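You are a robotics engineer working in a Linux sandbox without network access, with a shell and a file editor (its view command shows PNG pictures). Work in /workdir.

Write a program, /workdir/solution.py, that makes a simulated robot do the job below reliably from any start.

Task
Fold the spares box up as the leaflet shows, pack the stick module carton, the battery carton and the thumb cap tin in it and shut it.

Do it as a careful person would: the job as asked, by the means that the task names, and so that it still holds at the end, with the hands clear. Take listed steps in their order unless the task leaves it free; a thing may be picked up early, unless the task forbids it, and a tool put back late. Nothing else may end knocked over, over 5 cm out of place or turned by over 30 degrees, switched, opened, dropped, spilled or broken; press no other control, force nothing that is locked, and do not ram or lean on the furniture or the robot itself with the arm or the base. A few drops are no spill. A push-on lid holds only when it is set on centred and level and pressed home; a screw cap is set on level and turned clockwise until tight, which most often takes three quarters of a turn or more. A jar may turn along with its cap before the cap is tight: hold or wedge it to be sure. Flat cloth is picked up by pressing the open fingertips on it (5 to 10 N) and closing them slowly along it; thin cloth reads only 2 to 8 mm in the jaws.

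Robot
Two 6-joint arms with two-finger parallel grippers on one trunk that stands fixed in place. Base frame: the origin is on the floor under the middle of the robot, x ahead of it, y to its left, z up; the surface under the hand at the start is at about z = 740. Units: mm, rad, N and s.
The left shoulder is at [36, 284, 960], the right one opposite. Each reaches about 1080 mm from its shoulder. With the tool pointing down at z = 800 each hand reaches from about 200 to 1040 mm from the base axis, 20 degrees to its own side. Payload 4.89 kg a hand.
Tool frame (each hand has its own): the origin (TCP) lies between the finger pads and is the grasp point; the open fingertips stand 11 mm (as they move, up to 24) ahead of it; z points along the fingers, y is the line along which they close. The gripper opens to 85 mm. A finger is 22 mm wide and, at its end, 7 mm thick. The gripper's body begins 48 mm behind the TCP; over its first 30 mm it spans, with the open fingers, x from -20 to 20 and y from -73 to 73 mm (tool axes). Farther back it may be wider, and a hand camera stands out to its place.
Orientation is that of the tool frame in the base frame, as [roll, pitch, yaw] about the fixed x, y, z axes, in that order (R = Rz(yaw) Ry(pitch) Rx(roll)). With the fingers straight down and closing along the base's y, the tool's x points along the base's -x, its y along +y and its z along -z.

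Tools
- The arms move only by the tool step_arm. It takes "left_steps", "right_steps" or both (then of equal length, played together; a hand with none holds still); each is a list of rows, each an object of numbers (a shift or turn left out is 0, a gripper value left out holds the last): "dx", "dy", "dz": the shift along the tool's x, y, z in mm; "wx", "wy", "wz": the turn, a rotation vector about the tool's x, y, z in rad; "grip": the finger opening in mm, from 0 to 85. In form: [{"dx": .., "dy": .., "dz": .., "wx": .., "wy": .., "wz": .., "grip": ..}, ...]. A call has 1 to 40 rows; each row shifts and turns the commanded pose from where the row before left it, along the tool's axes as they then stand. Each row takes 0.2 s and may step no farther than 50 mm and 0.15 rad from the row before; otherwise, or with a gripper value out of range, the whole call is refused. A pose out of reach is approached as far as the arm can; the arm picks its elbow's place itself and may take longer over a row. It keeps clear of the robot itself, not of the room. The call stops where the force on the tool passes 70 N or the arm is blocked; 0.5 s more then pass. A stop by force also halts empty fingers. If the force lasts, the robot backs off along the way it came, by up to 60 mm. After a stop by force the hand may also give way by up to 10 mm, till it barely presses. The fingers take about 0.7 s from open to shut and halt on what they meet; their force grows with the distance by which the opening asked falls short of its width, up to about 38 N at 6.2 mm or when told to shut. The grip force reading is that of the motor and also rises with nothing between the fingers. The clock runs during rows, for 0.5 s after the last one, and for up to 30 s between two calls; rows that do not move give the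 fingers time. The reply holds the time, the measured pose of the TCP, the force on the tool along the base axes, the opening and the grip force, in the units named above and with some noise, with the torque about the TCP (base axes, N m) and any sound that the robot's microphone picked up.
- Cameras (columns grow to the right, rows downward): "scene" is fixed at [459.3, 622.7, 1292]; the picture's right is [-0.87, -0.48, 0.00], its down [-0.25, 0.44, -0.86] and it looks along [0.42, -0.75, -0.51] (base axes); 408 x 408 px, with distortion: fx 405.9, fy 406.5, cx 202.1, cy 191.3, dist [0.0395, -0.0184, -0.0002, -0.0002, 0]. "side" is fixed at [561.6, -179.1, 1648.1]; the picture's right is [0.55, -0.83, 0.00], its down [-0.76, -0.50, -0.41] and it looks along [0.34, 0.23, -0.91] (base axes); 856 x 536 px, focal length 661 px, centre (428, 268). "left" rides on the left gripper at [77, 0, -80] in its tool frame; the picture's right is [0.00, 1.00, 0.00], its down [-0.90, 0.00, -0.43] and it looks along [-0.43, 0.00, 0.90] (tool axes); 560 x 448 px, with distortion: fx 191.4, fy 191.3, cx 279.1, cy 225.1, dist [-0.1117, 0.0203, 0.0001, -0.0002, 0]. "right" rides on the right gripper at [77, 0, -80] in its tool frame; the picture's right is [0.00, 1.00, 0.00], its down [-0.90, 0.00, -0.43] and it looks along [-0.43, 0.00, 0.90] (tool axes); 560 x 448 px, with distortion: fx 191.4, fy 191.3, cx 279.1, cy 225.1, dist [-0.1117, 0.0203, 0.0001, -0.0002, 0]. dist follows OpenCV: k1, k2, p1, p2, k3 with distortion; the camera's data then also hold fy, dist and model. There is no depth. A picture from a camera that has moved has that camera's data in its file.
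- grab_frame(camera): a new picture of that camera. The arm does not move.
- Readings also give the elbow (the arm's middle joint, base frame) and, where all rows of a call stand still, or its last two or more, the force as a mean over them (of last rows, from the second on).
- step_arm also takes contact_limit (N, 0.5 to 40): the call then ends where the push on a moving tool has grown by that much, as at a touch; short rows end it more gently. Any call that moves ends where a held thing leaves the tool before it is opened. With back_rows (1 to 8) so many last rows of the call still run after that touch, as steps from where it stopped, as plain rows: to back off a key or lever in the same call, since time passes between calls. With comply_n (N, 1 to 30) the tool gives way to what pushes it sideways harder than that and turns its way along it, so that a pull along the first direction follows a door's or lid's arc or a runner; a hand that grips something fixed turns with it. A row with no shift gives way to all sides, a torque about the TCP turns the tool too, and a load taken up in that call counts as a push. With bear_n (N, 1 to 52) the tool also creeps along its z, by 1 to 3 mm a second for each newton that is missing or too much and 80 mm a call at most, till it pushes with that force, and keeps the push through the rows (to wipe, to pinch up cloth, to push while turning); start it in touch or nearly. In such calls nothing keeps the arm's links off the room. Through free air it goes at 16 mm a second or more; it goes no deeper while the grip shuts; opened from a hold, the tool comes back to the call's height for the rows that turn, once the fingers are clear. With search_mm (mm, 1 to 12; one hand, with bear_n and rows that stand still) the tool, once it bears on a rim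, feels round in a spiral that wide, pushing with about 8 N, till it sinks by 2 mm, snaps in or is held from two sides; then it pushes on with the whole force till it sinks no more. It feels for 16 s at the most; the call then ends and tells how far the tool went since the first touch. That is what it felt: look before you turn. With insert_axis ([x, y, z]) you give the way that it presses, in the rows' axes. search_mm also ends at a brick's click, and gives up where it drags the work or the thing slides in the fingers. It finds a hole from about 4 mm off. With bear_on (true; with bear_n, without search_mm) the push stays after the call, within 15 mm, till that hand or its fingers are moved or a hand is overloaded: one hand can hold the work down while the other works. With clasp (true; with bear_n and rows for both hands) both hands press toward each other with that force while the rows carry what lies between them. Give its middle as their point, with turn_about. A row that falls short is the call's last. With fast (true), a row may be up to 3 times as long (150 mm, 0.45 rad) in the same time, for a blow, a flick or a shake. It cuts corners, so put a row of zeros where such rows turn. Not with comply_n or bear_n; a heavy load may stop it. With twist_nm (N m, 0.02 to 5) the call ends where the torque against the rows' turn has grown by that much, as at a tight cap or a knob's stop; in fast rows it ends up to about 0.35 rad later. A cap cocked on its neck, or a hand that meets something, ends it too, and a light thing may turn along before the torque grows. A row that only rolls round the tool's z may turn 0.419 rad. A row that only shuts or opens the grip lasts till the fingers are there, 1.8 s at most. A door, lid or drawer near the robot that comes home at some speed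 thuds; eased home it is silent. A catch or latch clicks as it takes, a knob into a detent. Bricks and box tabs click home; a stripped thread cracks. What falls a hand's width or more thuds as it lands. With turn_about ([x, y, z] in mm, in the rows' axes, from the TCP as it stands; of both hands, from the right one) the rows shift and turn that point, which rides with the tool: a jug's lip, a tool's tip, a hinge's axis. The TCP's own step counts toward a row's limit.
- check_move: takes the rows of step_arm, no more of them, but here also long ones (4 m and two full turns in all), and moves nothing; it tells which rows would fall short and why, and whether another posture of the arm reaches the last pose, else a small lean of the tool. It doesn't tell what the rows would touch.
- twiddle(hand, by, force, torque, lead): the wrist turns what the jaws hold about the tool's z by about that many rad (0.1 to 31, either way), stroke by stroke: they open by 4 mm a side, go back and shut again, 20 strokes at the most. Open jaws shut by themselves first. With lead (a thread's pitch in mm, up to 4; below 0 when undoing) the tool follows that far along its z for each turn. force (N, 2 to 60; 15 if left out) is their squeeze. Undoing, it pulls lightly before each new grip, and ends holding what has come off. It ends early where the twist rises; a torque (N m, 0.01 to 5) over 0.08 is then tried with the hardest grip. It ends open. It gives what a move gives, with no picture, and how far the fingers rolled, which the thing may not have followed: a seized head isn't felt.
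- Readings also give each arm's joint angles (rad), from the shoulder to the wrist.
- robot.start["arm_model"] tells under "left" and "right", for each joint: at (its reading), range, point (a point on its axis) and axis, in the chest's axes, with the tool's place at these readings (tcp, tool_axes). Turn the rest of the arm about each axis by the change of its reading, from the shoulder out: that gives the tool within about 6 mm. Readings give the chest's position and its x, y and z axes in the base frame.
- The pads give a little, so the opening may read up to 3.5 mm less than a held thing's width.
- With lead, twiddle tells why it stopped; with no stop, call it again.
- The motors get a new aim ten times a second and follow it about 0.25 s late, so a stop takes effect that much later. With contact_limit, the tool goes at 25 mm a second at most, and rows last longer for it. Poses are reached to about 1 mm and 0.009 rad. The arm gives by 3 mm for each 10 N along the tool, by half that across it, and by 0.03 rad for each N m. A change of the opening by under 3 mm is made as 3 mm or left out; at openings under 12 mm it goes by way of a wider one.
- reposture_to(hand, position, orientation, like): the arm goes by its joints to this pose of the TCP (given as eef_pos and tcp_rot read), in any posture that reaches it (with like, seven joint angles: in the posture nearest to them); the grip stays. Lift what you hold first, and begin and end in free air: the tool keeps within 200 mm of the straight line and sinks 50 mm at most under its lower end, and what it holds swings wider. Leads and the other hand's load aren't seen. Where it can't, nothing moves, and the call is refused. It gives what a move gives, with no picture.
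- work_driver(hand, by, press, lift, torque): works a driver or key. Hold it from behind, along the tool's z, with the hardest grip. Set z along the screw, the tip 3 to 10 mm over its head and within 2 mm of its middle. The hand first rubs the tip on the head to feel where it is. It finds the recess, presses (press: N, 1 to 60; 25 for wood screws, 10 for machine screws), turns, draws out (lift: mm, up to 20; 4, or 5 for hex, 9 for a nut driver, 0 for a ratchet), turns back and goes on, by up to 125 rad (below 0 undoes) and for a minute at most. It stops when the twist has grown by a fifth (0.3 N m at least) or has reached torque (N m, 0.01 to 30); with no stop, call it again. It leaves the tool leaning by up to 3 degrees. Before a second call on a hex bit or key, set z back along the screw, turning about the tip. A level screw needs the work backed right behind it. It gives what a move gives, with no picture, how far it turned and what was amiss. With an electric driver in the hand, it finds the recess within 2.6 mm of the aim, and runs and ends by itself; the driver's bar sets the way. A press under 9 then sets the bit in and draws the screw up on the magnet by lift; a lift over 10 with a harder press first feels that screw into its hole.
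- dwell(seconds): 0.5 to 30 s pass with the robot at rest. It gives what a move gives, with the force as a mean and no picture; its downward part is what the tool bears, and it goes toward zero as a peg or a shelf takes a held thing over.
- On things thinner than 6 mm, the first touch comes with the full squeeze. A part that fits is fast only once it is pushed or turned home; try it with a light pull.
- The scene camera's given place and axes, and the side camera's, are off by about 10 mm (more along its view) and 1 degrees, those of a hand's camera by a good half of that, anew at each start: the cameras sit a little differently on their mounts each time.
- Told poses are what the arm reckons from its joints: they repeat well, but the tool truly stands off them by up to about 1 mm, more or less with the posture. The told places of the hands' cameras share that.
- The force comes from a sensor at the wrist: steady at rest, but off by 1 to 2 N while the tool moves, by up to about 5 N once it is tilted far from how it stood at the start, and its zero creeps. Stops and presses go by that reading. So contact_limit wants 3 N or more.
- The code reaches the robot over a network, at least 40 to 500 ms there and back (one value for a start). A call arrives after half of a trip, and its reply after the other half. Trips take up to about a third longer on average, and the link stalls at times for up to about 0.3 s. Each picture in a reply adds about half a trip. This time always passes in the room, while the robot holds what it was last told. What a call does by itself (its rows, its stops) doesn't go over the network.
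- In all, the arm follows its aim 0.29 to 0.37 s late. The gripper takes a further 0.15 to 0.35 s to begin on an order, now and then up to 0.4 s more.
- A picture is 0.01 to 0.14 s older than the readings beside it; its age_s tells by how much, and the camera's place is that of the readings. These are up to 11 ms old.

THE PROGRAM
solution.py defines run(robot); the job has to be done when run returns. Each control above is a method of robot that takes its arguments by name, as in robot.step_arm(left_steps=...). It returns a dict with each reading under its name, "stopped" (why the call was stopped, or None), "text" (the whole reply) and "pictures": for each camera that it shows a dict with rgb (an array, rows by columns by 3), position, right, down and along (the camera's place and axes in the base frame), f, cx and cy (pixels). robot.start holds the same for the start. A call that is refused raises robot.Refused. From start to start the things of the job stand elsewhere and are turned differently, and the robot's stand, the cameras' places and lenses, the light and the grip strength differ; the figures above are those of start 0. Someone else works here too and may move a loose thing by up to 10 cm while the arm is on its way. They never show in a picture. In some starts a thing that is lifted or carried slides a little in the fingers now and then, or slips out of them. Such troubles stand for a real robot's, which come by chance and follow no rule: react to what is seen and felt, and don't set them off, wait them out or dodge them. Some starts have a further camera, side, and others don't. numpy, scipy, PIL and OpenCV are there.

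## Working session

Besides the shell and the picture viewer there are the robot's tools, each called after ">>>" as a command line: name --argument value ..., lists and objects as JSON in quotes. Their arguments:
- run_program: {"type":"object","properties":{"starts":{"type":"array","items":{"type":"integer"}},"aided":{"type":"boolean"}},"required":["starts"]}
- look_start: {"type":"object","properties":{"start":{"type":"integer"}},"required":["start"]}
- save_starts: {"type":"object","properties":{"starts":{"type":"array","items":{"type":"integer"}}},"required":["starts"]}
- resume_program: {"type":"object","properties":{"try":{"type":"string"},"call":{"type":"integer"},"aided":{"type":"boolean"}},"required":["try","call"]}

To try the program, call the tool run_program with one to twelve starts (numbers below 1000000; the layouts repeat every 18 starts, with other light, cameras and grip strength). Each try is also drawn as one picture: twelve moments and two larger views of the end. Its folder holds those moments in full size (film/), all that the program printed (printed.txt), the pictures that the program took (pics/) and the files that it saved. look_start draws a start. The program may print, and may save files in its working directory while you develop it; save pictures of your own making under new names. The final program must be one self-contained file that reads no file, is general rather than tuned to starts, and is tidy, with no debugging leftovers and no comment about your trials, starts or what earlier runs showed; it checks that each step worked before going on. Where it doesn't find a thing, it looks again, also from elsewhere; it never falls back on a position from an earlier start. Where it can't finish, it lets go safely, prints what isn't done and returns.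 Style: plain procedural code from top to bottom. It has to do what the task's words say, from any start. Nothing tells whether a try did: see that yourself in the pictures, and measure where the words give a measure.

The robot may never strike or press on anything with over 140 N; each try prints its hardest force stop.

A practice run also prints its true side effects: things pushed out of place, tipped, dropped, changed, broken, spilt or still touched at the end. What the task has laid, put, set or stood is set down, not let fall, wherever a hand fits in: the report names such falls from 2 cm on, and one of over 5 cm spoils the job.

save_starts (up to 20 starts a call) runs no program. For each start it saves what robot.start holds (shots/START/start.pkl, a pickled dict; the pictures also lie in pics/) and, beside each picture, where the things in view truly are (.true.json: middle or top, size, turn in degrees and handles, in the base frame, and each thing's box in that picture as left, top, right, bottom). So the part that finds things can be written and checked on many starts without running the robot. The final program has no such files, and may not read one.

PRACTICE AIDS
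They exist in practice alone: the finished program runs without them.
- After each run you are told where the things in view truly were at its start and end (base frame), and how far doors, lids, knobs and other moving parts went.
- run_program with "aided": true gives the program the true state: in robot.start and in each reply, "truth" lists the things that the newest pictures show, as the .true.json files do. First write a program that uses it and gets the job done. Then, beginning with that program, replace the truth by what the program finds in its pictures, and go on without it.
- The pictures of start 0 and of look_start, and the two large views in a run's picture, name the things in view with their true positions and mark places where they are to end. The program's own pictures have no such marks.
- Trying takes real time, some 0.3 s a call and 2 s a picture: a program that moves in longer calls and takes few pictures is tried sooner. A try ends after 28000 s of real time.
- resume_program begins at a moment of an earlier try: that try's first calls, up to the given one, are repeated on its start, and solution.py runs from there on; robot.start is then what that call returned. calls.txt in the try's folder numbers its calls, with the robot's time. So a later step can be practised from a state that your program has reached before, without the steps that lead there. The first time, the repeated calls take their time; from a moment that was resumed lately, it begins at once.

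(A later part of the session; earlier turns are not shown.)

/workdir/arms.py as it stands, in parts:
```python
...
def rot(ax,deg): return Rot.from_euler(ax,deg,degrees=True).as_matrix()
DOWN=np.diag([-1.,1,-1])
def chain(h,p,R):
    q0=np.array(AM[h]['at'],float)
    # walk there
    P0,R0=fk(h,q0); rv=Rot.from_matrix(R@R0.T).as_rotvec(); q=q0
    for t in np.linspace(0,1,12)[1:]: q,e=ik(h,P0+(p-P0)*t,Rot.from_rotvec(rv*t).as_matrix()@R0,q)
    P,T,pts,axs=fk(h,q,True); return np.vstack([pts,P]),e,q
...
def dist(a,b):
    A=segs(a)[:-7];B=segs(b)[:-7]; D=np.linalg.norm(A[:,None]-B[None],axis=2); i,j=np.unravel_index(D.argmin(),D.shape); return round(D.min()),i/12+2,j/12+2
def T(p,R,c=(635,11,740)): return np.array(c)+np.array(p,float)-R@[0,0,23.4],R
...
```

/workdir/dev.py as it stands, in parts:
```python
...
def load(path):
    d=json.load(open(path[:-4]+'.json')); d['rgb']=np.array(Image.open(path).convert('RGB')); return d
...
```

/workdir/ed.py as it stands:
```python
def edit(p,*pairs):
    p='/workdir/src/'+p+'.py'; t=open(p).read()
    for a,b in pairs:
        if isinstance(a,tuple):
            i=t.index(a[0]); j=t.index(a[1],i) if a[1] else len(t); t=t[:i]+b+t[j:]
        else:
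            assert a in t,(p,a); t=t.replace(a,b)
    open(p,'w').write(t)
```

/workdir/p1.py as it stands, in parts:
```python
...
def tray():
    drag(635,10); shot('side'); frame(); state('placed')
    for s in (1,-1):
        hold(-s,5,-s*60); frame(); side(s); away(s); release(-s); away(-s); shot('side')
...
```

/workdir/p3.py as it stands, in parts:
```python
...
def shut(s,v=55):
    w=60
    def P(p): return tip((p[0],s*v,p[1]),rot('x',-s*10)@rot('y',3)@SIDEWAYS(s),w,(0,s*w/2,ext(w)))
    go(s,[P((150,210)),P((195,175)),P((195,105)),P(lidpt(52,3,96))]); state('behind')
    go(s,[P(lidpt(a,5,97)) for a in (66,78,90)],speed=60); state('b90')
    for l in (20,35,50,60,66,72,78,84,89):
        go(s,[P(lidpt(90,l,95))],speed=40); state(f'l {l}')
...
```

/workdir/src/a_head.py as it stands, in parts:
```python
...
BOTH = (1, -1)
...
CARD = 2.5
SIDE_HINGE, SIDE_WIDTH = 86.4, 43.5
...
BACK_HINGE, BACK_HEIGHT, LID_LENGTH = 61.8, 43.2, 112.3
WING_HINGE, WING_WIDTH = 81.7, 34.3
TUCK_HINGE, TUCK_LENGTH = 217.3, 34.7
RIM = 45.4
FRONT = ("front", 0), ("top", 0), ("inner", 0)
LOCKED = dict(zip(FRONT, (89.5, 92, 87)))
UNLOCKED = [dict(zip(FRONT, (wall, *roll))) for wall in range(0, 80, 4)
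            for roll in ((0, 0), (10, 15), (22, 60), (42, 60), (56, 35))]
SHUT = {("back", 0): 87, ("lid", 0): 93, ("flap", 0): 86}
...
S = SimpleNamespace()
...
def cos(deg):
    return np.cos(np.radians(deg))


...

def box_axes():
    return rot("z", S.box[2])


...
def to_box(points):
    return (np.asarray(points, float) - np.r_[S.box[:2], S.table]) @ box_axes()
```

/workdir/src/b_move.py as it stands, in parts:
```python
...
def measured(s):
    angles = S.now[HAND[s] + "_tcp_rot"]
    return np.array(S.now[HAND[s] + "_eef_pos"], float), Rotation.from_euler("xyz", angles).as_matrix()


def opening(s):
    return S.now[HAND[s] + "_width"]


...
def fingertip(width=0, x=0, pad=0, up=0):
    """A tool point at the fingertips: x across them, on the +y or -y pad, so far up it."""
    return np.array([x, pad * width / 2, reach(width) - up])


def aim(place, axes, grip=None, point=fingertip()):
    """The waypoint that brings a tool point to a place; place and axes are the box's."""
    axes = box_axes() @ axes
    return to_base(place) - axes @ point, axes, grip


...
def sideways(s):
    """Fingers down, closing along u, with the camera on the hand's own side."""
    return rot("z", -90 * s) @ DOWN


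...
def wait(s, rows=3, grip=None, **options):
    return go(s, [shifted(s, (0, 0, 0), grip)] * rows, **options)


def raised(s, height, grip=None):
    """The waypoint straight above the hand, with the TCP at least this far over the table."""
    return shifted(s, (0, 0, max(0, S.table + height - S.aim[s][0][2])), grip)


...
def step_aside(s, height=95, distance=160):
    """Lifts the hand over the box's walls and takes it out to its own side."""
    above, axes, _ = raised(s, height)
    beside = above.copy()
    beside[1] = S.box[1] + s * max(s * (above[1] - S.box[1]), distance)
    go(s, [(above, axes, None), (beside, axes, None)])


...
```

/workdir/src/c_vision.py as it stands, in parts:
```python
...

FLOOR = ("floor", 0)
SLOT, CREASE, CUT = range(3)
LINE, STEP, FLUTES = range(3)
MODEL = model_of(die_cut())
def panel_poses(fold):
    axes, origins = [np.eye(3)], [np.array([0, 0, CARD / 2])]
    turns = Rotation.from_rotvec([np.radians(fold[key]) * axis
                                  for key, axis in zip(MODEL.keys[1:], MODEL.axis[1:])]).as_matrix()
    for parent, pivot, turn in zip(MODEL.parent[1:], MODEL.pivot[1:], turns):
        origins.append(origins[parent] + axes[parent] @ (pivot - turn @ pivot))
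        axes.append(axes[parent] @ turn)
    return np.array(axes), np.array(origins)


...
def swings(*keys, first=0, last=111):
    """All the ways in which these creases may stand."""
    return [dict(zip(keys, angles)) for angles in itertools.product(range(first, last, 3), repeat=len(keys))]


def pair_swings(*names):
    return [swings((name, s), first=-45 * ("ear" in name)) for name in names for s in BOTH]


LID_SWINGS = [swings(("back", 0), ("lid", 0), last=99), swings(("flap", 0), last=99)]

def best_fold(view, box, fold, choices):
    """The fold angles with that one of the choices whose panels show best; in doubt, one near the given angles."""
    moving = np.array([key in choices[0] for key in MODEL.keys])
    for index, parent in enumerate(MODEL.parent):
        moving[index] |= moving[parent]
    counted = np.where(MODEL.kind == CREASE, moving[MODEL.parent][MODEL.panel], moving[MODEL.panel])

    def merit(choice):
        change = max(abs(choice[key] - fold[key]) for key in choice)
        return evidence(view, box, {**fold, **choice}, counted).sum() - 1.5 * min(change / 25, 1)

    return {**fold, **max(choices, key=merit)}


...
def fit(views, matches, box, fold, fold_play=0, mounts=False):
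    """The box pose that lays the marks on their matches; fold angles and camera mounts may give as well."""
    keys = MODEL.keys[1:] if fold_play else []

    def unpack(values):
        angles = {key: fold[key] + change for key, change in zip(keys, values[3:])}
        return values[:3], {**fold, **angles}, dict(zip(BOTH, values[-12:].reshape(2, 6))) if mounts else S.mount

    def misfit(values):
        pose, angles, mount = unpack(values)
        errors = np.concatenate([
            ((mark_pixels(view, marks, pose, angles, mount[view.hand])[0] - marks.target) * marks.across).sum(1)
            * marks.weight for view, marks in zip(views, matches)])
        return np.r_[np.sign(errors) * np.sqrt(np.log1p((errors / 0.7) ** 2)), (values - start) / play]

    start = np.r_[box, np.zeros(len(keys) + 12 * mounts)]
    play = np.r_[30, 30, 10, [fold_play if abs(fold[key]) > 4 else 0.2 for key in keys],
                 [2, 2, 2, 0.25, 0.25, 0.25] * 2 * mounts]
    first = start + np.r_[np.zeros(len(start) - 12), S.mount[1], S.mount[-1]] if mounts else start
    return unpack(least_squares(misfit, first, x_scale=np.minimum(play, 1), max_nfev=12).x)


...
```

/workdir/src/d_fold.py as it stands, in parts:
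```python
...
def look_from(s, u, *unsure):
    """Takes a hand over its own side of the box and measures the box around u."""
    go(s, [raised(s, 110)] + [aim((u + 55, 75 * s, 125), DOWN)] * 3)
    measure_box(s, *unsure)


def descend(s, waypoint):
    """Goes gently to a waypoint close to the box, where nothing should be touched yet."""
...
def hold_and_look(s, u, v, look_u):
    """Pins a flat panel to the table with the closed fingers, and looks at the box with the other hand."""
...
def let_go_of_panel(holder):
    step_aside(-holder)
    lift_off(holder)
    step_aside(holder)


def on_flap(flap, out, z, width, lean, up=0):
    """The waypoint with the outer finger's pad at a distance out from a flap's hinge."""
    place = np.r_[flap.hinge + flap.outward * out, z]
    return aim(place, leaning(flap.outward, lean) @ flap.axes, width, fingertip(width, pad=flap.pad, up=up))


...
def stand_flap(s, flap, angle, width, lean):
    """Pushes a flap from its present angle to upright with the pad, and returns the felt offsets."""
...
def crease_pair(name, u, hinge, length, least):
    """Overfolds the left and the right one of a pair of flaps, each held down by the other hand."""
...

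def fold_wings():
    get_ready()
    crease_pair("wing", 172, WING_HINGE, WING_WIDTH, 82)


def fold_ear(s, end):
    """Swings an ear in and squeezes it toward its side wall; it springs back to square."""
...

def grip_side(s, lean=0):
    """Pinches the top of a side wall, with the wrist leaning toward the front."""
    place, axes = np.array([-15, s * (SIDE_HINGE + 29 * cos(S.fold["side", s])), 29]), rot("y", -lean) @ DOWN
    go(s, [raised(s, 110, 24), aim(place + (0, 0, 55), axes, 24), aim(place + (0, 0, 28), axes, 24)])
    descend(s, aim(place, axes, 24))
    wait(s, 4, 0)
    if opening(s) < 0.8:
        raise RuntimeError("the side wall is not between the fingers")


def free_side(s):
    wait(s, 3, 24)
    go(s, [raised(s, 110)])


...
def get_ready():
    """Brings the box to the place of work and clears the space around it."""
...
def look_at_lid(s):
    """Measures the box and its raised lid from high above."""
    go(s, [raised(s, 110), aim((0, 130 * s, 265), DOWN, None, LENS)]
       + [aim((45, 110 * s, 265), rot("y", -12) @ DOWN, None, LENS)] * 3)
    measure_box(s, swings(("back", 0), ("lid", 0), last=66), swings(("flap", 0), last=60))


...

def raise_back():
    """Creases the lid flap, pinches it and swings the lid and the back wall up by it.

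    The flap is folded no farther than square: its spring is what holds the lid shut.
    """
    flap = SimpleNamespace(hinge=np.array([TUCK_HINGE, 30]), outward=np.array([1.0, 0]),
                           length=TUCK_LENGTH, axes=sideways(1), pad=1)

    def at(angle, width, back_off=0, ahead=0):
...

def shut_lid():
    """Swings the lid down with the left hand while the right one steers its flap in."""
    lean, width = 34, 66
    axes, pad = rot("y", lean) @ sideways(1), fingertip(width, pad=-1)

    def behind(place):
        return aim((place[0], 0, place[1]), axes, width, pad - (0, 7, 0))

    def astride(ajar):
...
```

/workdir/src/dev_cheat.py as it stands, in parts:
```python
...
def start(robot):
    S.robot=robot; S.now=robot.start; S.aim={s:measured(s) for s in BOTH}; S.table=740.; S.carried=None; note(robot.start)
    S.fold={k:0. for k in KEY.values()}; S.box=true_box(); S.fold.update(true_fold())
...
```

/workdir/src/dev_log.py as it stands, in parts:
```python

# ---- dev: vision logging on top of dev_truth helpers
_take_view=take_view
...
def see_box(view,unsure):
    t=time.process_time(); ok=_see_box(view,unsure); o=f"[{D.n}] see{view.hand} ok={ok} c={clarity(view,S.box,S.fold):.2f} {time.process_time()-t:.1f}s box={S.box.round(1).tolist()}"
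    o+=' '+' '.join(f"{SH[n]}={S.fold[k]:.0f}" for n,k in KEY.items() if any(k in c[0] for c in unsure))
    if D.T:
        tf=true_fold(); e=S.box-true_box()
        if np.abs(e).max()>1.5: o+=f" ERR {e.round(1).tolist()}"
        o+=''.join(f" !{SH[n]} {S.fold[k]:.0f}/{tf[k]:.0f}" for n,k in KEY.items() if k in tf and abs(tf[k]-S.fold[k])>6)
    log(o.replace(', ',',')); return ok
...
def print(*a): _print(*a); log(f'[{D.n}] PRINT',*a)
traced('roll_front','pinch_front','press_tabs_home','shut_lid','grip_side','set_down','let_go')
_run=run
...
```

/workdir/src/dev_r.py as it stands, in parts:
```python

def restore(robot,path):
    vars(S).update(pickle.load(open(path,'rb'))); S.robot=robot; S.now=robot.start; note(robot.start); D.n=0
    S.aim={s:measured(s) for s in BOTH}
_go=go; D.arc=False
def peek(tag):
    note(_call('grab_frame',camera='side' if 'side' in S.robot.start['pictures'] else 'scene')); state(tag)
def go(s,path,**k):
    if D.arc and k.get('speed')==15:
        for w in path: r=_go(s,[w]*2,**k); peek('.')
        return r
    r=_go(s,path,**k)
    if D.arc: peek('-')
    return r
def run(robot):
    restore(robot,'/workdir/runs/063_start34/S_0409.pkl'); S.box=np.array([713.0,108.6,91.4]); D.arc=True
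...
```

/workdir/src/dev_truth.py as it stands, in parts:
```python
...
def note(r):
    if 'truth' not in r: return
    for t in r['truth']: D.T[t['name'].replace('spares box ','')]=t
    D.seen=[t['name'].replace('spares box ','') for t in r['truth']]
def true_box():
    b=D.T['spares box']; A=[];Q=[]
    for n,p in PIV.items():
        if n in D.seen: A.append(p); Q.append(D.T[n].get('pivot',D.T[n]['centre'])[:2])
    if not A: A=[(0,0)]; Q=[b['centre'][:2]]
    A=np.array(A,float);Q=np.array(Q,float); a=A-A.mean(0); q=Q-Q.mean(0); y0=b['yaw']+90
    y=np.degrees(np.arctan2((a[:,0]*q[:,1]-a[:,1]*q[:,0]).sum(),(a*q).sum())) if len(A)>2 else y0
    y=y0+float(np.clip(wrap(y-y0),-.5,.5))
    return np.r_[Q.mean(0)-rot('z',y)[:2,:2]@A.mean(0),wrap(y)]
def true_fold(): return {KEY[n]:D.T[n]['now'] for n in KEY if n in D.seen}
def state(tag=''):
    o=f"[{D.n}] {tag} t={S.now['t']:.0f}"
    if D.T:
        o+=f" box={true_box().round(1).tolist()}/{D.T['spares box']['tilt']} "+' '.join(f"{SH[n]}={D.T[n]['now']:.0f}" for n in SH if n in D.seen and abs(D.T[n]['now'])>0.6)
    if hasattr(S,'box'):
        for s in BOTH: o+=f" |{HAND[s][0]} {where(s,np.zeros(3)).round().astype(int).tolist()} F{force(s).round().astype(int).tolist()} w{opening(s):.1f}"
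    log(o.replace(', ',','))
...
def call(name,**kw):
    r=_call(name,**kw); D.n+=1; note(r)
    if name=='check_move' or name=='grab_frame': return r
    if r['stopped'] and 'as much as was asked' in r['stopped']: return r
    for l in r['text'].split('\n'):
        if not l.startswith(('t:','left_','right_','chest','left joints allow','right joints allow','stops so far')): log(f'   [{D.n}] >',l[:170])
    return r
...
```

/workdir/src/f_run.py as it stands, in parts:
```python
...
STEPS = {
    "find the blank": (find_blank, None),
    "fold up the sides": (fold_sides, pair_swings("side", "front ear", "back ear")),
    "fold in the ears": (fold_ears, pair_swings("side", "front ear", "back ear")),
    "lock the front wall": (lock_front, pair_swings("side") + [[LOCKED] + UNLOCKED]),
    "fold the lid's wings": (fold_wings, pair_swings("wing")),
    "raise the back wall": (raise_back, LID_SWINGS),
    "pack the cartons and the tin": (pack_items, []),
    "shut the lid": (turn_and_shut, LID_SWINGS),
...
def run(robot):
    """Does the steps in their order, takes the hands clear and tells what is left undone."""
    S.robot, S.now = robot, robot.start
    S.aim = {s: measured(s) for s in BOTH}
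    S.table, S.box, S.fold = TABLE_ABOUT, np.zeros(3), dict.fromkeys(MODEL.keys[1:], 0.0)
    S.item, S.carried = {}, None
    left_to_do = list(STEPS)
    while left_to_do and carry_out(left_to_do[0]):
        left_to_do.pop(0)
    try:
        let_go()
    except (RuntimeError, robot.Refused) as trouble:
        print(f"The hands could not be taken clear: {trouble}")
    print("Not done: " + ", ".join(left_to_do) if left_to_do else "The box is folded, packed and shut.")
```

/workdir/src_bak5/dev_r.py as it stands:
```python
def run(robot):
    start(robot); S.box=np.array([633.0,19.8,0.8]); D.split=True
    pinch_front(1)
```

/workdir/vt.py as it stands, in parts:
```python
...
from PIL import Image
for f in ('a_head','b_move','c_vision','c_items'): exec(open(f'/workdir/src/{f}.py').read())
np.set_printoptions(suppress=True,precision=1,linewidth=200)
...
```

View /workdir/v/leaf.png

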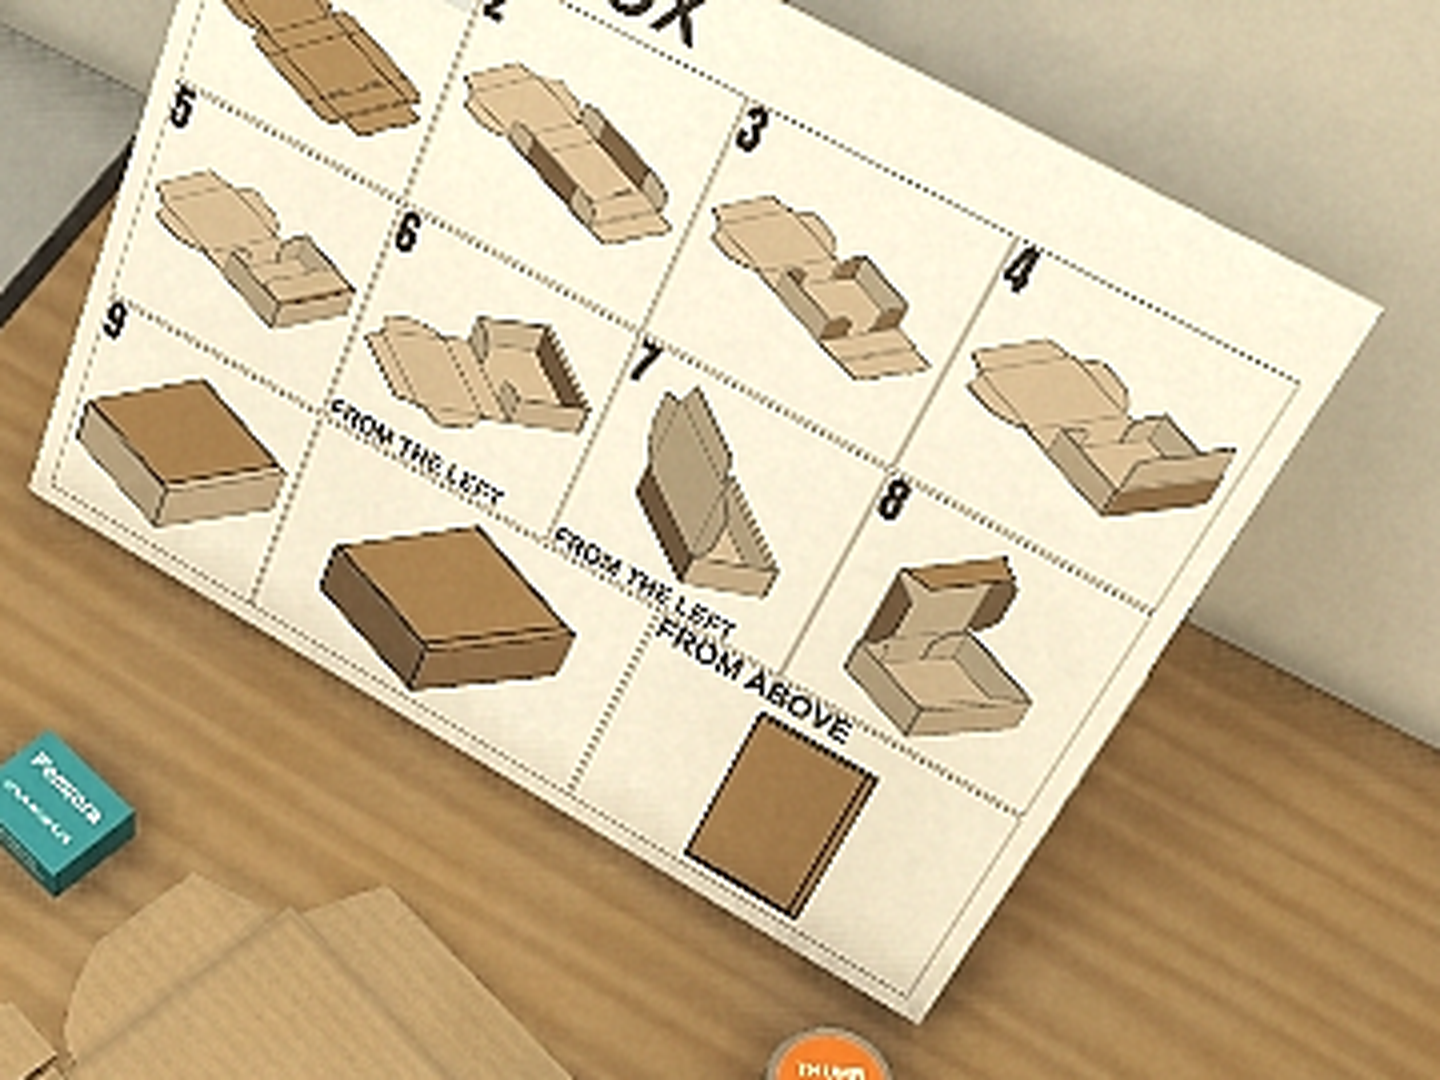

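```bash
cd /workdir && cat src/e_pack.py; cat arms.py | head -60; ls runs | tr '\n' ' ' | tail -c 900
```

```text
# ---------------------------------------------------------------- packing

def item_place(name):
    """The middle of an item's underside, in the box's frame."""
    u, v, _ = to_box(np.r_[S.item[name][:2], 0])
    return np.array([u, v, CARD if abs(u) < 62 and abs(v) < 87 else 0])


def hand_for(name):
    return 1 if item_place(name)[1] > 0 else -1


def find_items(names):
    """Looks for items from both sides of the box, and from other places while one is missing."""
    missing = set(names)
    for u, left, right, height, lean in ((60, 170, -170, 280, 25), (-30, 280, 0, 235, 0), (150, 230, -230, 300, 15),
                                         (-20, 130, -130, 300, 0), (110, 120, -120, 330, 35)):
        for s in BOTH:
            step_aside(s, 150)
        move({s: [aim((u, v, height), rot("y", -lean) @ DOWN, 0, LENS)] * 3 for s, v in zip(BOTH, (left, right))})
        for s in BOTH:
            missing -= set(see_items(s, sorted(missing)))
            if not missing:
                return
    raise RuntimeError("the " + " and the ".join(sorted(missing)) + " could not be found")


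def outline_of(pose, length, width, is_round=False):
    """Points around a rectangle or a disc on the table."""
    points = ray(np.arange(0, 360, 5)).T
    if not is_round:
        points /= np.abs(points).max(1, keepdims=True)
    return pose[:2] + points * (length / 2, width / 2) @ rot("z", pose[2])[:2, :2].T


def space_beside(name, turn, span, lean):
    """The free space for the fingers beside an item, with the tool turned so far; they are thicker higher up."""
    def space_to(outline):
        ahead, across = ((outline - S.item[name][:2]) @ rot("z", turn)[:2, :2]).T
        gaps = np.abs(across) - span / 2
        return gaps[(ahead > -16 - 25 * sin(lean)) & (ahead < 16) & (gaps > -3)].min(initial=99)

    others = [outline_of(S.item[other], *ITEMS[other].size[:2], ITEMS[other].round)
              for other in S.item if other != name]
    walls = outline_of(S.box, 2 * BACK_HINGE, 2 * SIDE_HINGE)
    return min([23, space_to(walls) - 10] + [space_to(outline) for outline in others])


def grasp_for(s, name, lean):
    """The handiest way to take an item with this lean of the tool that leaves space for the fingers."""
    x, y, yaw = S.item[name]
    length, width, _ = ITEMS[name].size
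    bearing = np.degrees(np.arctan2(y - s * SHOULDER[1], x - SHOULDER[0]))
    middle, limit = (bearing, 55) if lean else (-55 * s, 90)
    if ITEMS[name].round:
        ways = [((bearing if lean else S.box[2] - 90 * s) + s * more, length) for more in (0, 45, -45, 90)]
    else:
        ways = [(middle + wrap(turn - middle, 180), span) for turn, span in ((yaw - 90, length), (yaw, width))]
    turn, span = max((way for way in ways if abs(way[0] - middle) <= limit),
                     key=lambda way: min(space_beside(name, *way, lean), 15))
    space = space_beside(name, turn, span, lean)
    return SimpleNamespace(hand=s, lean=lean, axes=rot("z", turn - S.box[2]) @ rot("y", -lean) @ DOWN,
                           span=span, point=fingertip(span), space=space, room=max(2 * space - 22, 9))


def least_lean(s, name):
    """The smallest lean of the tool at which the arm reaches an item with something to spare."""
    for lean, spare in ((0, 20), (15, 15), (25, 8), (32, 3), (40, 0)):
        if reaches(s, aim(item_place(name) + (spare, 0, 8), grasp_for(s, name, lean).axes)):
            return lean
    raise RuntimeError(f"the {name} is out of reach")


def via_lane(s, goal, height):
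    """Waypoints to a goal by way of the lane beside the box, with the TCP at this height there."""
    above, axes, _ = raised(s, height)
    start, end = to_box(above), to_box(goal[0])
    lane = s * max(s * start[1], s * end[1], 175)
    return [(above, axes, None), (to_base((min(start[0], 250), lane, start[2])), axes, None),
            (to_base((min(end[0], 250), lane, max(end[2], height))), goal[1], goal[2]), goal]


def pick(name):
    """Takes an item, looking at it again just before; returns the grasp."""
    for _ in range(6):
        s = hand_for(name)
        step_aside(-s, 110, 230)
        lean, expected = least_lean(s, name), item_place(name)

        def at(back):
            place = item_place(name) + (0, 0, 8) - back * grasp.axes[:, 2]
            return aim(place, grasp.axes, grasp.span + grasp.room, grasp.point)

        grasp = grasp_for(s, name, lean)
        go(s, via_lane(s, at(85), 120) + [at(85)] * 2)
        if not see_items(s, [name]):
            find_items([name])
            continue
        if np.linalg.norm(item_place(name) - expected) > 12:
            continue
        grasp = grasp_for(s, name, lean)
        go(s, [at(85), at(60), at(28), at(28)], speed=80)
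        if go(s, [at(0)], contact_limit=7) == "done":
            wait(s, 4, grasp.span - 8)
            if -5 < opening(s) - grasp.span < 3:
                S.carried = s
                if go(s, [shifted(s, (0, 0, 28))] * 2, speed=60) == "done" and holds(grasp):
                    return grasp
                S.carried = None
        wait(s, 3, grasp.span + grasp.room)
        go(s, [raised(s, 100)])
        find_items([other for other in ITEMS if other == name or not is_packed(other)])
    raise RuntimeError(f"the {name} could not be picked up")


def holds(grasp):
    return opening(grasp.hand) > grasp.span - 5


def set_down(grasp, u, v, floor, axes):
    """Lowers the held item until it touches, and lets go if that is about where the floor is."""
    s = grasp.hand
    for height, speed, limit in ((17, 45, 6), (-2, 10, 3.5)):
        go(s, [aim((u, v, floor + height), axes, None, grasp.point)], speed=speed, contact_limit=limit)
        if not holds(grasp):
            return False
    landed = where(s, grasp.point)[2] < floor + 18
    if landed:
        S.carried = None
        wait(s, 3, grasp.span + 12)
        go(s, [shifted(s, -60 * axes[:, 2])], speed=80)
    return landed


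def free_spot(s, name):
    """A place beside the box that is clear of the other items and of the folding."""
    others = [item_place(other) for other in S.item if other != name]
    spots = [np.array([u, v * s, 0]) for u, v in ((200, 190), (170, 190), (225, 190), (140, 205), (110, 212))]
    return max(spots, key=lambda spot: min([90] + [np.linalg.norm(spot - other) for other in others]))


def park(name, grasp):
    """Sets the held item down beside the box, where an upright hand can take it."""
    s = grasp.hand
    u, v, _ = free_spot(s, name)
    goal = aim((u, v, 36), grasp.axes, None, grasp.point)
    if go(s, via_lane(s, goal, goal[0][2] - S.table), speed=100) == "done" and holds(grasp):
        set_down(grasp, u, v, 0, grasp.axes)
        S.item[name][:2] = to_base((u, v, 0))[:2]
    S.carried = None
    go(s, [raised(s, 110, grasp.span + 20)])
    if not see_items(s, [name]):
        find_items([name])


def lies_aside(name):
    u, v, _ = item_place(name)
    return u < 260 and abs(v) > (195 if u < 135 else 165)


def make_room():
    """Moves the items that lie in the way of the folding, or far off, to the side of the box."""
    find_items(ITEMS)
    for name in sorted(ITEMS, key=lambda item: -grasp_for(hand_for(item), item, 15).space):
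        for _ in range(3):
            if not lies_aside(name):
                park(name, pick(name))
        if not lies_aside(name):
            raise RuntimeError(f"the {name} could not be moved beside the box")
    for s in BOTH:
        step_aside(s, 120, 175)
    move({s: [aim((40, 175 * s, 120), DOWN)] for s in BOTH})


def is_packed(name):
    return np.abs(item_place(name)[:2] - ITEMS[name].slot).max() < 9


def pack(name):
    """Puts an item in its place in the box and looks whether it lies there."""
    u, v = ITEMS[name].slot
    for _ in range(5):
        grasp = pick(name)
        s = grasp.hand
        if grasp.lean or grasp.span < ITEMS[name].size[0]:
            park(name, grasp)
            continue

        def at(across, height):
            return aim((u, across, height + 8), sideways(s), None, grasp.point)

        if item_place(name)[2]:
            path = [raised(s, 85)]
        else:
            path = via_lane(s, at(175 * s, 28), 54) + [at(135 * s, 28), at(128 * s, 58)]
        landed = False
        if go(s, path + [at(v, 58)] * 3, speed=100) == "done":
            measure_box(s)
            if go(s, [at(v, 55)] * 2, speed=40) == "done" and holds(grasp):
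                landed = set_down(grasp, u, v, CARD, sideways(s))
                if not landed and holds(grasp):
                    go(s, [at(v, 70), at(175 * s, 70)], speed=80)
                    grasp.axes = sideways(s)
                    park(name, grasp)
        S.carried = None
        go(s, [raised(s, 110, grasp.span + 12), at(v, 95), at(v, 95)])
        if not see_items(s, [name]):
            find_items([name])
        if landed and is_packed(name):
            return
    raise RuntimeError(f"the {name} is not in its place in the box")


def pack_items():
    find_items(ITEMS)
    for name in ITEMS:
        if not is_packed(name):
            pack(name)


from kin import *
np.set_printoptions(suppress=True,precision=0)
def rot(ax,deg): return Rot.from_euler(ax,deg,degrees=True).as_matrix()
DOWN=np.diag([-1.,1,-1])
def chain(h,p,R):
    q0=np.array(AM[h]['at'],float)
    # walk there
    P0,R0=fk(h,q0); rv=Rot.from_matrix(R@R0.T).as_rotvec(); q=q0
    for t in np.linspace(0,1,12)[1:]: q,e=ik(h,P0+(p-P0)*t,Rot.from_rotvec(rv*t).as_matrix()@R0,q)
    P,T,pts,axs=fk(h,q,True); return np.vstack([pts,P]),e,q
def segs(C): return np.vstack([np.linspace(C[i],C[i+1],12) for i in range(2,len(C)-1)])
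def dist(a,b):
    A=segs(a)[:-7];B=segs(b)[:-7]; D=np.linalg.norm(A[:,None]-B[None],axis=2); i,j=np.unravel_index(D.argmin(),D.shape); return round(D.min()),i/12+2,j/12+2
def T(p,R,c=(635,11,740)): return np.array(c)+np.array(p,float)-R@[0,0,23.4],R
if __name__=='__main__':
    r,e,q=chain('right',*T((25,0,3),rot('y',25)@rot('z',168)@DOWN)); print(r,e,q*57.3)
    l,e,q=chain('left',*T((-32,0,50),DOWN)); print(l,e); print('blocked',dist(l,r))
    for back,sidel in ((25,0),(20,12),(15,15),(25,15),(10,20)):
        r,e,q=chain('right',*T((25,0,3),rot('y',back)@rot('x',sidel)@rot('z',168)@DOWN))
        print(back,sidel,[dist(chain('left',*T((u,v,z),rot('x',-ls)@rot('y',t)@DOWN))[0],r)[0] for u,v,z,t,ls in ((-25,45,46,0,0),(-42,45,15,12,0),(-25,45,46,0,10),(-42,45,15,12,10))])
    r=chain('right',*T((5,-55,3),rot('x',15)@rot('z',90)@DOWN))[0]; print('ok ear',dist(chain('left',*T((20,82,12),DOWN))[0],r))
tart16 053_start7 054_start16 055_start7 056_start7 057_start7 058_start7 059_start1 059_start4 059_start5 059_start6 059_start7 059_start8 060_start10 060_start11 060_start12 060_start13 060_start5 060_start9 061_start12 062_start12 063_start20 063_start21 063_start32 063_start33 063_start34 063_start35 064_start34 065_start34 066_start34 067_start108 067_start109 067_start110 067_start111 067_start112 067_start113 068_start204 068_start205 068_start206 068_start207 068_start208 068_start209 068_start210 068_start211 068_start212 068_start213 068_start214 068_start215 069_start216 069_start217 069_start218 069_start219 069_start220 069_start221 070_start205 070_start208 070_start212 070_start215 070_start216 070_start234 071_start1014 071_start1015 071_start1016 071_start1017 071_start1018 071_start1019 072_start1020 072_start1021 072_start1022 072_start1023 072_start1024 072_start1025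 
```

```bash
cd /workdir && cp -r src src_bak9
cat > t.py <<'EOF'
from arms import *
def tip(s,lean,tilt,u,c,part=1):
    H=np.array([61.8,0,1.25]); p=H+rot('y',tilt)@(np.array([u,86.4*s,29])-H)
    return T(p,rot('y',tilt*part-lean)@DOWN,c)
for c in ((637,20,740),(637,120,740),(650,20,740)):
    hold=chain('right',*T((165,-55,3),rot('x',15)@rot('z',90)@DOWN,c))[0]
    for lean,u in ((45,8),(50,10),(55,15)):
        o=[]
        for t in (0,45,80,92,96):
            C,e,q=chain('left',*tip(1,lean,t,u,c)); o.append((t,np.round(e,1),dist(C,hold)[0]))
        print(c,lean,o, (q*57.3).round())
EOF
python3 t.py; grep -h "edges" runs/06[3-9]*/log.txt runs/070*/log.txt | sed 's/.*edges//' | sort | uniq -c | sort -k2 | awk '{printf "%s ",$2}'; ls runs/070_start212/*.pkl | grep S_; grep "==" runs/070_start212/log.txt
```

```text
(637, 20, 740) 45 [(0, np.float64(0.0), 293), (45, np.float64(0.0), 218), (80, np.float64(0.0), 176), (92, np.float64(707.9), 253), (96, np.float64(688.3), 256)] [ 10. 112.   0.   2. -66.  81.   8.]
(637, 20, 740) 50 [(0, np.float64(0.0), 297), (45, np.float64(0.0), 222), (80, np.float64(0.0), 178), (92, np.float64(733.9), 251), (96, np.float64(713.9), 253)] [ 11. 112.   0.   2. -66.  81.   9.]
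(637, 20, 740) 55 [(0, np.float64(0.0), 298), (45, np.float64(0.0), 225), (80, np.float64(0.0), 180), (92, np.float64(0.0), 173), (96, np.float64(145.7), 174)] [12. 84.  0.  2. 41. 82.  9.]
(637, 120, 740) 45 [(0, np.float64(0.0), 293), (45, np.float64(0.0), 218), (80, np.float64(0.0), 176), (92, np.float64(0.0), 172), (96, np.float64(682.6), 223)] [  4. 112.   0.   2. -66.  85.   4.]
(637, 120, 740) 50 [(0, np.float64(0.0), 297), (45, np.float64(0.0), 222), (80, np.float64(0.0), 178), (92, np.float64(0.0), 173), (96, np.float64(0.0), 172)] [ 5. 79.  0. 11. 44. 86.  4.]
(637, 120, 740) 55 [(0, np.float64(0.0), 298), (45, np.float64(0.0), 225), (80, np.float64(0.0), 180), (92, np.float64(0.0), 173), (96, np.float64(0.0), 172)] [ 5. 70.  0. 29. 58. 87.  4.]
(650, 20, 740) 45 [(0, np.float64(0.0), 293), (45, np.float64(0.0), 218), (80, np.float64(0.0), 176), (92, np.float64(709.4), 261), (96, np.float64(689.8), 264)] [ 10. 112.   0.   2. -66.  81.   8.]
(650, 20, 740) 50 [(0, np.float64(0.0), 297), (45, np.float64(0.0), 222), (80, np.float64(0.0), 178), (92, np.float64(735.3), 260), (96, np.float64(715.4), 261)] [ 11. 112.   0.   2. -66.  81.   8.]
(650, 20, 740) 55 [(0, np.float64(0.0), 298), (45, np.float64(0.0), 225), (80, np.float64(0.0), 180), (92, np.float64(0.0), 173), (96, np.float64(741.4), 260)] [ 11. 112.   0.   2. -66.  82.   9.]
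597,291 597,292 598,291 598,292 598,293 598,392 599,292 599,293 599,393 600,290 600,291 600,292 600,293 runs/070_start212/S_0025.pkl
runs/070_start212/S_0133.pkl
runs/070_start212/S_0191.pkl
runs/070_start212/S_0245.pkl
runs/070_start212/S_0313.pkl
runs/070_start212/S_0357.pkl
runs/070_start212/S_0413.pkl
runs/070_start212/S_0444.pkl
[25] == find the blank True t=82 edges 598,291
[133] == fold up the sides True t=299
[191] == fold in the ears True t=443
[245] == lock the front wall True t=578
[313] == fold the lid's wings True t=721
[357] == raise the back wall True t=818
[413] == pack the cartons and the tin True t=931
[444] == shut the lid True t=1011
```

```bash
cd /workdir && cat > t.py <<'EOF'
exec(open('/workdir/ed.py').read())
edit('a_head',
('''RIM = 45.4
''','''RIM = 45.4
# Fold angles go by (panel, side). Those of the floor and of the back wall count from the table:
# the box may also lie on its lid, with the tray tipped up about the crease between the two.
FLOOR, BACK = ("floor", 0), ("back", 0)
'''),
('''def box_axes():''','''def tipped(place, tilt):
    """Where a place of the tray comes to lie when the tray is tipped about the back wall's crease."""
    crease = np.array([BACK_HINGE, 0, CARD / 2])
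    return crease + rot("y", tilt) @ (place - crease)


def box_axes():'''))
edit('c_vision',
('''FLOOR = ("floor", 0)
''',''),
('''    axes, origins = [np.eye(3)], [np.array([0, 0, CARD / 2])]
''','''    axes, origins = [rot("y", fold[FLOOR])], [tipped((0, 0, CARD / 2), fold[FLOOR])]
    fold = {**fold, BACK: fold[BACK] + fold[FLOOR]}
'''),
('keys = MODEL.keys[1:] if fold_play else []','keys = MODEL.keys if fold_play else []'),
('''

def best_fold(''','''TRAY_SWINGS = [{FLOOR: tilt, BACK: back} for angle in range(0, 70, 3) for tilt, back in ((angle, 0), (0, angle))]


def best_fold('''))
edit('d_fold',
('''def fold_wings():
    get_ready()
    crease_pair("wing", 172, WING_HINGE, WING_WIDTH, 82)


''',''),
(('def grip_side(','def free_side('),'''def grip_side(s, lean=0):
    """Pinches the top of a side wall, with the wrist leaning toward the tray's front."""
    def at(above):
        place = lean / 2 - 15, s * (SIDE_HINGE + 29 * cos(S.fold["side", s])), 29 + above
        return aim(tipped(place, S.fold[FLOOR]), rot("y", S.fold[FLOOR] - lean) @ DOWN, 24)

    go(s, [raised(s, 110, 24), at(55), at(28)])
    descend(s, at(0))
    wait(s, 4, 0)
    if opening(s) < 0.8:
        raise RuntimeError("the side wall is not between the fingers")


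'''),
(('def raise_back(','def shut_lid('),'''def tip_tray(s, tilt, roll=1.0):
    """Tips the pinched tray about the back wall's crease; the hand rolls along by that part of the angle."""
    pad, (position, axes) = fingertip(up=10), S.aim[s]
    place, axes = to_box(position + axes @ pad), box_axes().T @ axes
    path = [aim(tipped(place, turn), rot("y", roll * turn) @ axes, None, pad)
            for turn in np.linspace(0, tilt - S.fold[FLOOR], 9)[1:]]
    go(s, path + path[-1:] * 2, speed=40, turn=0.4)
    S.fold[FLOOR] = tilt


def fold_back():
    """Folds the back wall square by tipping the tray onto it; the box then lies on its lid."""
    if S.fold[FLOOR] > 35:
        return
    get_ready()
    hold_and_look(-1, 165, -55, 30)
    grip_side(1, 50)
    tip_tray(1, 94, 0.82)
    call("dwell", seconds=5)
    tip_tray(1, 52, 0.82)
    free_side(1)
    look_from(1, 138, TRAY_SWINGS)
    let_go_of_panel(-1)
    if S.fold[FLOOR] < 35:
        raise RuntimeError("the back wall does not stay folded")


def fold_lid_flap():
    """Folds the lid's flap no farther than square: its spring is what holds the lid shut."""
    flap = SimpleNamespace(hinge=np.array([TUCK_HINGE, 30]), outward=np.array([1.0, 0]),
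                           length=TUCK_LENGTH, axes=sideways(1), pad=1)
    hold_and_look(-1, 165, -55, 140)
    for _ in range(3):
        if S.fold["flap", 0] < 40:
            stand_flap(1, flap, S.fold["flap", 0], 60, 3)
            call("dwell", seconds=4)
            go(1, [on_flap(flap, out, z, 60, 3, 9) for out, z in ((28, 36), (28, 70))], speed=60)
            look_from(1, 140, swings(("flap", 0), last=66))
    let_go_of_panel(-1)
    if S.fold["flap", 0] < 40:
        raise RuntimeError("the lid's flap does not stand")


def fold_wings_and_flap():
    crease_pair("wing", 172, WING_HINGE, WING_WIDTH, 82)
    fold_lid_flap()


def lower_tray():
    """Sets the tipped tray back on its floor, which raises the lid."""
    if S.fold[FLOOR] > 5:
        look_from(1, 110, TRAY_SWINGS)
        S.fold[BACK] = 0
        tilt = S.fold[FLOOR]
        grip_side(1, 45)
        tip_tray(1, 0)
        S.fold[BACK] = tilt
        free_side(1)
    step_aside(1, 210)
    look_at_lid(-1)
    if S.fold[BACK] < 22:
        raise RuntimeError("the lid does not stand open")


'''))
edit('f_run',
('''    "fold the lid's wings": (fold_wings, pair_swings("wing")),
    "raise the back wall": (raise_back, LID_SWINGS),
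''','''    "fold the back wall": (fold_back, [TRAY_SWINGS]),
    "fold the lid's wings and flap": (fold_wings_and_flap, [TRAY_SWINGS, swings(("flap", 0))] + pair_swings("wing")),
    "set the tray on its floor": (lower_tray, [TRAY_SWINGS]),
'''),
('dict.fromkeys(MODEL.keys[1:], 0.0)','dict.fromkeys(MODEL.keys, 0.0)'))
edit('dev_truth',
("if n in D.seen: A.append(p);","if n in D.seen: A.append(tipped((*p,1.25),b['tilt'] if b['tilt']>3 else 0)[:2]);"),
("def true_fold(): return {KEY[n]:D.T[n]['now'] for n in KEY if n in D.seen}",
"""def true_fold():
    f={KEY[n]:D.T[n]['now'] for n in KEY if n in D.seen}
    if BACK in f: f[BACK]-=D.T['spares box']['tilt']
    return f"""))
edit('dev_log',
("""    if D.T:
        tf=true_fold(); e""","""    if S.fold[FLOOR]>3: o+=f" tilt={S.fold[FLOOR]:.1f}/{D.T['spares box']['tilt'] if D.T else ''}"
    if D.T:
        tf=true_fold(); e"""),
("'grip_side',","'grip_side','tip_tray','free_side',"))
open('/workdir/src/dev_r.py','w').write('''
def restore(robot,path):
    vars(S).update(pickle.load(open(path,'rb'))); S.robot=robot; S.now=robot.start; note(robot.start); D.n=0
    S.aim={s:measured(s) for s in BOTH}; S.fold.setdefault(FLOOR,0.0)
def peek(tag):
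    note(_call('grab_frame',camera='side' if 'side' in S.robot.start['pictures'] else 'scene')); state(tag)
_tip=tip_tray
def tip_tray(s,tilt,roll=1.0):
    for t in np.linspace(S.fold[FLOOR],tilt,4)[1:]: _tip(s,t,roll); peek(f'tip {t:.0f}')
def run(robot):
    restore(robot,'/workdir/runs/070_start212/S_0245.pkl')
    for n in list(STEPS)[4:7]:
        STEPS[n][0](); peek(n); pickle.dump({k:v for k,v in vars(S).items() if k not in('robot','now')},open(f'S_{D.n:04d}.pkl','wb'))
''')
EOF
python3 t.py && ./mkd dev_r && sed -n 243,248p runs/070_start212/calls.txt; grep -B6 "== lock" runs/070_start212/log.txt | cut -c1-200; ls runs/070_start212/pics | grep -c side
```

```text
243 573.8 s step_arm
244 578.0 s step_arm
245 578.3 s grab_frame
246 580.9 s step_arm
247 582.8 s step_arm
248 583.0 s grab_frame
   [228] > stopped in row 3 (left hand): the held thing left the tool; the commanded pose is now the measured one
[230] pinch_front[1]->True t=544 box=[636.4,21.8,-1.0]/0 Ls=88 Rs=92 Lfe=90 Rfe=90 Lbe=88 Rbe=87 fw=90 wt=67 iw=113 |l [-58,45,38] F[0,1,-2] w9.2 |r [16,-47,13] F[-5,-3,51] w85.6
   [231] > stopped in row 3 (right hand): the held thing left the tool; the commanded pose is now the measured one
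   [236] > heard: click, click
[243] press_tabs_home[-1] t=574 box=[687.2,20.8,0.0]/0 Ls=90 Rs=92 Lfe=90 Rfe=90 Lbe=88 Rbe=87 fw=89 wt=93 iw=86 |l [-58,160,110] F[0,0,0] w30.4 |r [-63,-161,110] F[0,1,1] w0.0
[245] see-1 ok=True c=0.41 0.5s box=[686.5,20.0,0.3] fw=91 wt=92 iw=86
[245] == lock the front wall True t=578
2
```

>>> resume_program --try "070_start212" --call 245 --aided true

```text
start 212: the program crashed; ended at 673 s after 48 calls; force stops 0; side effects: none; picture: runs/073_start212/film.png
truly, at the start (base frame, mm): spares box middle [744.0, 28.0, 741.0], turned -109.0 degrees; stick module carton middle [880.0, 191.0, 750.0], turned -109.0 degrees; spares box inside top [745.0, 28.0, 743.0], turned -109.0 degrees; battery carton middle [1019.0, 151.0, 749.0], turned -121.0 degrees; thumb cap tin middle [1021.0, -101.0, 750.0], turned -91.0 degrees; spares box left front ear middle [698.0, 158.0, 741.0], turned to -0.0 degrees (shut 90.0, open 0.0); spares box inner wall middle [618.0, 72.0, 741.0], turned to -0.0 degrees (shut 90.0, open 0.0); spares box wall top middle [641.0, 64.0, 741.0], turned to -0.0 degrees (shut 90.0, open 0.0); spares box front wall middle [665.0, 56.0, 741.0], turned to -0.0 degrees (shut 90.0, open 0.0); spares box left side middle [779.0, 131.0, 741.0], turned to 0.0 degrees (shut 90.0, open 0.0); spares box right front ear middle [628.0, -46.0, 741.0], turned to -0.0 degrees (shut 90.0, open 0.0); blue lead middle [808.0, 414.0, 742.0]; spares box right side middle [708.0, -74.0, 741.0], turned to 0.0 degrees (shut 90.0, open 0.0); spares box right back ear middle [786.0, -101.0, 741.0], turned to 0.0 degrees (shut 90.0, open 0.0); spares box left back ear middle [857.0, 103.0, 741.0], turned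 to 0.0 degrees (shut 90.0, open 0.0)
truly, at the end (base frame, mm): spares box middle [635.0, 23.0, 741.0], turned -91.0 degrees; stick module carton middle [880.0, 191.0, 750.0], turned -109.0 degrees; spares box inside top [637.0, 23.0, 743.0], turned -91.0 degrees; battery carton middle [780.0, 224.0, 749.0], turned -120.0 degrees; thumb cap tin middle [834.0, -172.0, 750.0], turned -91.0 degrees; spares box right lid wing middle [794.0, -76.0, 770.0], turned to 0.6 degrees (shut 90.0, open 0.0); spares box left lid wing middle [796.0, 119.0, 770.0], turned to 0.4 degrees (shut 90.0, open 0.0); spares box right back ear middle [694.0, -39.0, 762.0], turned to 86.9 degrees (shut 90.0, open 0.0); spares box lid middle [793.0, 22.0, 769.0], turned to -0.1 degrees (shut 90.0, open 0.0); spares box lid flap middle [863.0, 21.0, 789.0], turned to 0.2 degrees (shut 90.0, open 0.0); spares box right side middle [634.0, -63.0, 763.0], turned to 91.5 degrees (shut 90.0, open 0.0); spares box back wall middle [718.0, 22.0, 747.0], turned to 15.9 degrees (shut 90.0, open 0.0); spares box left back ear middle [695.0, 85.0, 763.0], turned to 87.0 degrees (shut 90.0, open 0.0); spares box left side middle [636.0, 110.0, 763.0], turned to 90.3 degrees (shut 90.0, open 0.0); blue video plug middle [917.0, 369.0, 746.0], turned -90.0 degrees; spares box right front ear middle [576.0, -35.0, 762.0], turned to 89.6 degrees (shut 90.0, open 0.0)
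truly, parts that move: spares box left front ear turns from 90 (shut) to 0 (open) degrees: -0 at the start, -26.9 to 154.3 on the way, 89.6 at the end; spares box inner wall turns from 90 (shut) to 0 (open) degrees: -0 at the start, -0 to 113.6 on the way, 86.1 at the end; spares box wall top turns from 90 (shut) to 0 (open) degrees: -0 at the start, -0 to 94.7 on the way, 93 at the end; spares box front wall turns from 90 (shut) to 0 (open) degrees: -0 at the start, -1.8 to 90.7 on the way, 89.3 at the end; spares box left side turns from 90 (shut) to 0 (open) degrees: 0 at the start, 0 to 145.8 on the way, 90.3 at the end; spares box right front ear turns from 90 (shut) to 0 (open) degrees: -0 at the start, -24.8 to 153.5 on the way, 89.6 at the end; spares box right side turns from 90 (shut) to 0 (open) degrees: 0 at the start, 0 to 145 on the way, 91.5 at the end; spares box right back ear turns from 90 (shut) to 0 (open) degrees: 0 at the start, -24.8 to 150.3 on the way, 86.9 at the end
Traceback (most recent call last):
  File "solution.py", line 1694, in run
    STEPS[n][0](); peek(n); pickle.dump({k:v for k,v in vars(S).items() if k not in('robot','now')},open(f'S_{D.n:04d}.pkl','wb'))
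    ~~~~~~~~~~~^^
  File "solution.py", line 1102, in fold_back
    raise RuntimeError("the back wall does not stay folded")
RuntimeError: the back wall does not stay folded
```

```bash
cd /workdir && ./L6 190 | tail -32
```

```text
[3] see-1 ok=True c=0.40 0.3s box=[686.4,20.1,0.2] 
[7] grip_side[-1] [687.0,20.8,0.0]/1 |l [-56,175,120] F[0,0,0] w30.4 |r [-15,-86,53] F[0,0,1] w2.9
[10] free_side[-1] [636.0,22.2,-0.0]/0 |l [-5,174,119] F[1,0,0] w30.4 |r [-15,-85,110] F[0,0,0] w24.0
[12] see-1 ok=True c=0.45 0.3s box=[635.4,21.0,0.1] 
[16] items1 batt=[145,201,61] stic=[243,169,72] thum=[200,-195,0]
[24] see1 ok=True c=0.41 0.3s box=[636.1,21.2,0.1] 
[27] grip_side[1,50] [636.0,22.2,-0.0]/0 |l [-10,88,45] F[-1,1,0] w2.9 |r [163,-51,28] F[0,-2,36]
[28] tip_tray[1] [636.3,22.7,-0.5]/27 bw=24 lid=3 |l [19,88,75] F[-11,3,3] w2.9 |r [163,-51,28] F[1,-2,34]
[28] tip 32 [636.3,22.7,-0.5]/27 bw=24 lid=3 |l [19,88,75] F[-11,3,3] w2.9 |r [163,-51,28] F[1,-2,34]
   [29] > stopped in row 10 (left hand): the held thing left the tool; the commanded pose is now the measured one
[30] tip_tray[1] [636.2,23.4,-0.5]/16 bw=16 |l [65,87,83] F[0,0,0] |r [163,-51,28] F[0,-2,35]
[30] tip 63 [636.2,23.4,-0.5]/16 bw=16 |l [65,87,83] F[0,0,0] |r [163,-51,28] F[0,-2,35]
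[31] tip_tray[1] [636.3,23.4,-0.5]/16 bw=16 |l [106,87,70] F[0,0,0] |r [163,-51,28] F[0,-2,35]
[31] tip 94 [636.3,23.4,-0.5]/16 bw=16 |l [106,87,70] F[0,0,0] |r [163,-51,28] F[0,-2,35]
[33] tip_tray[1] [636.3,23.4,-0.5]/16 bw=16 |l [89,87,78] F[1,0,0] |r [163,-51,28] F[0,-2,36]
[33] tip 80 [636.3,23.4,-0.5]/16 bw=16 |l [89,87,78] F[1,0,0] |r [163,-51,28] F[0,-2,36]
[34] tip_tray[1] [636.2,23.4,-0.5]/16 bw=16 |l [71,87,83] F[0,0,0] |r [163,-51,28] F[0,-2,35]
[34] tip 66 [636.2,23.4,-0.5]/16 bw=16 |l [71,87,83] F[0,0,0] |r [163,-51,28] F[0,-2,35]
[35] tip_tray[1] [636.1,23.4,-0.5]/16 bw=16 |l [52,87,82] F[0,0,0] |r [163,-51,28] F[0,-2,35]
[35] tip 52 [636.1,23.4,-0.5]/16 bw=16 |l [52,87,82] F[0,0,0] |r [163,-51,28] F[0,-2,35]
[37] free_side[1] [636.1,23.4,-0.5]/16 bw=16 |l [51,87,110] F[0,0,0] w24.0 |r [163,-51,28] F[1,-2,35]
[39] see1 ok=True c=0.36 0.5s box=[636.6,21.1,-0.2] bw=-0 tilt=17.0/16 ERR [0.3,-2.3,0.3]
```

```bash
cd /workdir && cat > t.py <<'EOF'
exec(open('/workdir/ed.py').read())
edit('d_fold',
('place = lean / 2 - 15, s * (SIDE_HINGE + 29 * cos(S.fold["side", s])), 29 + above','place = lean / 1.5 - 15, s * (SIDE_HINGE + 29 * cos(S.fold["side", s])), 29 + above'),
('grip_side(1, 50)','grip_side(1, 60)'),('94, 0.82','93'),('52, 0.82','52'))
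edit('dev_r',('tilt,4)','tilt,7 if tilt>90 else 4)'))
EOF
python3 t.py && ./mkd dev_r
```

```text
(no output)
```

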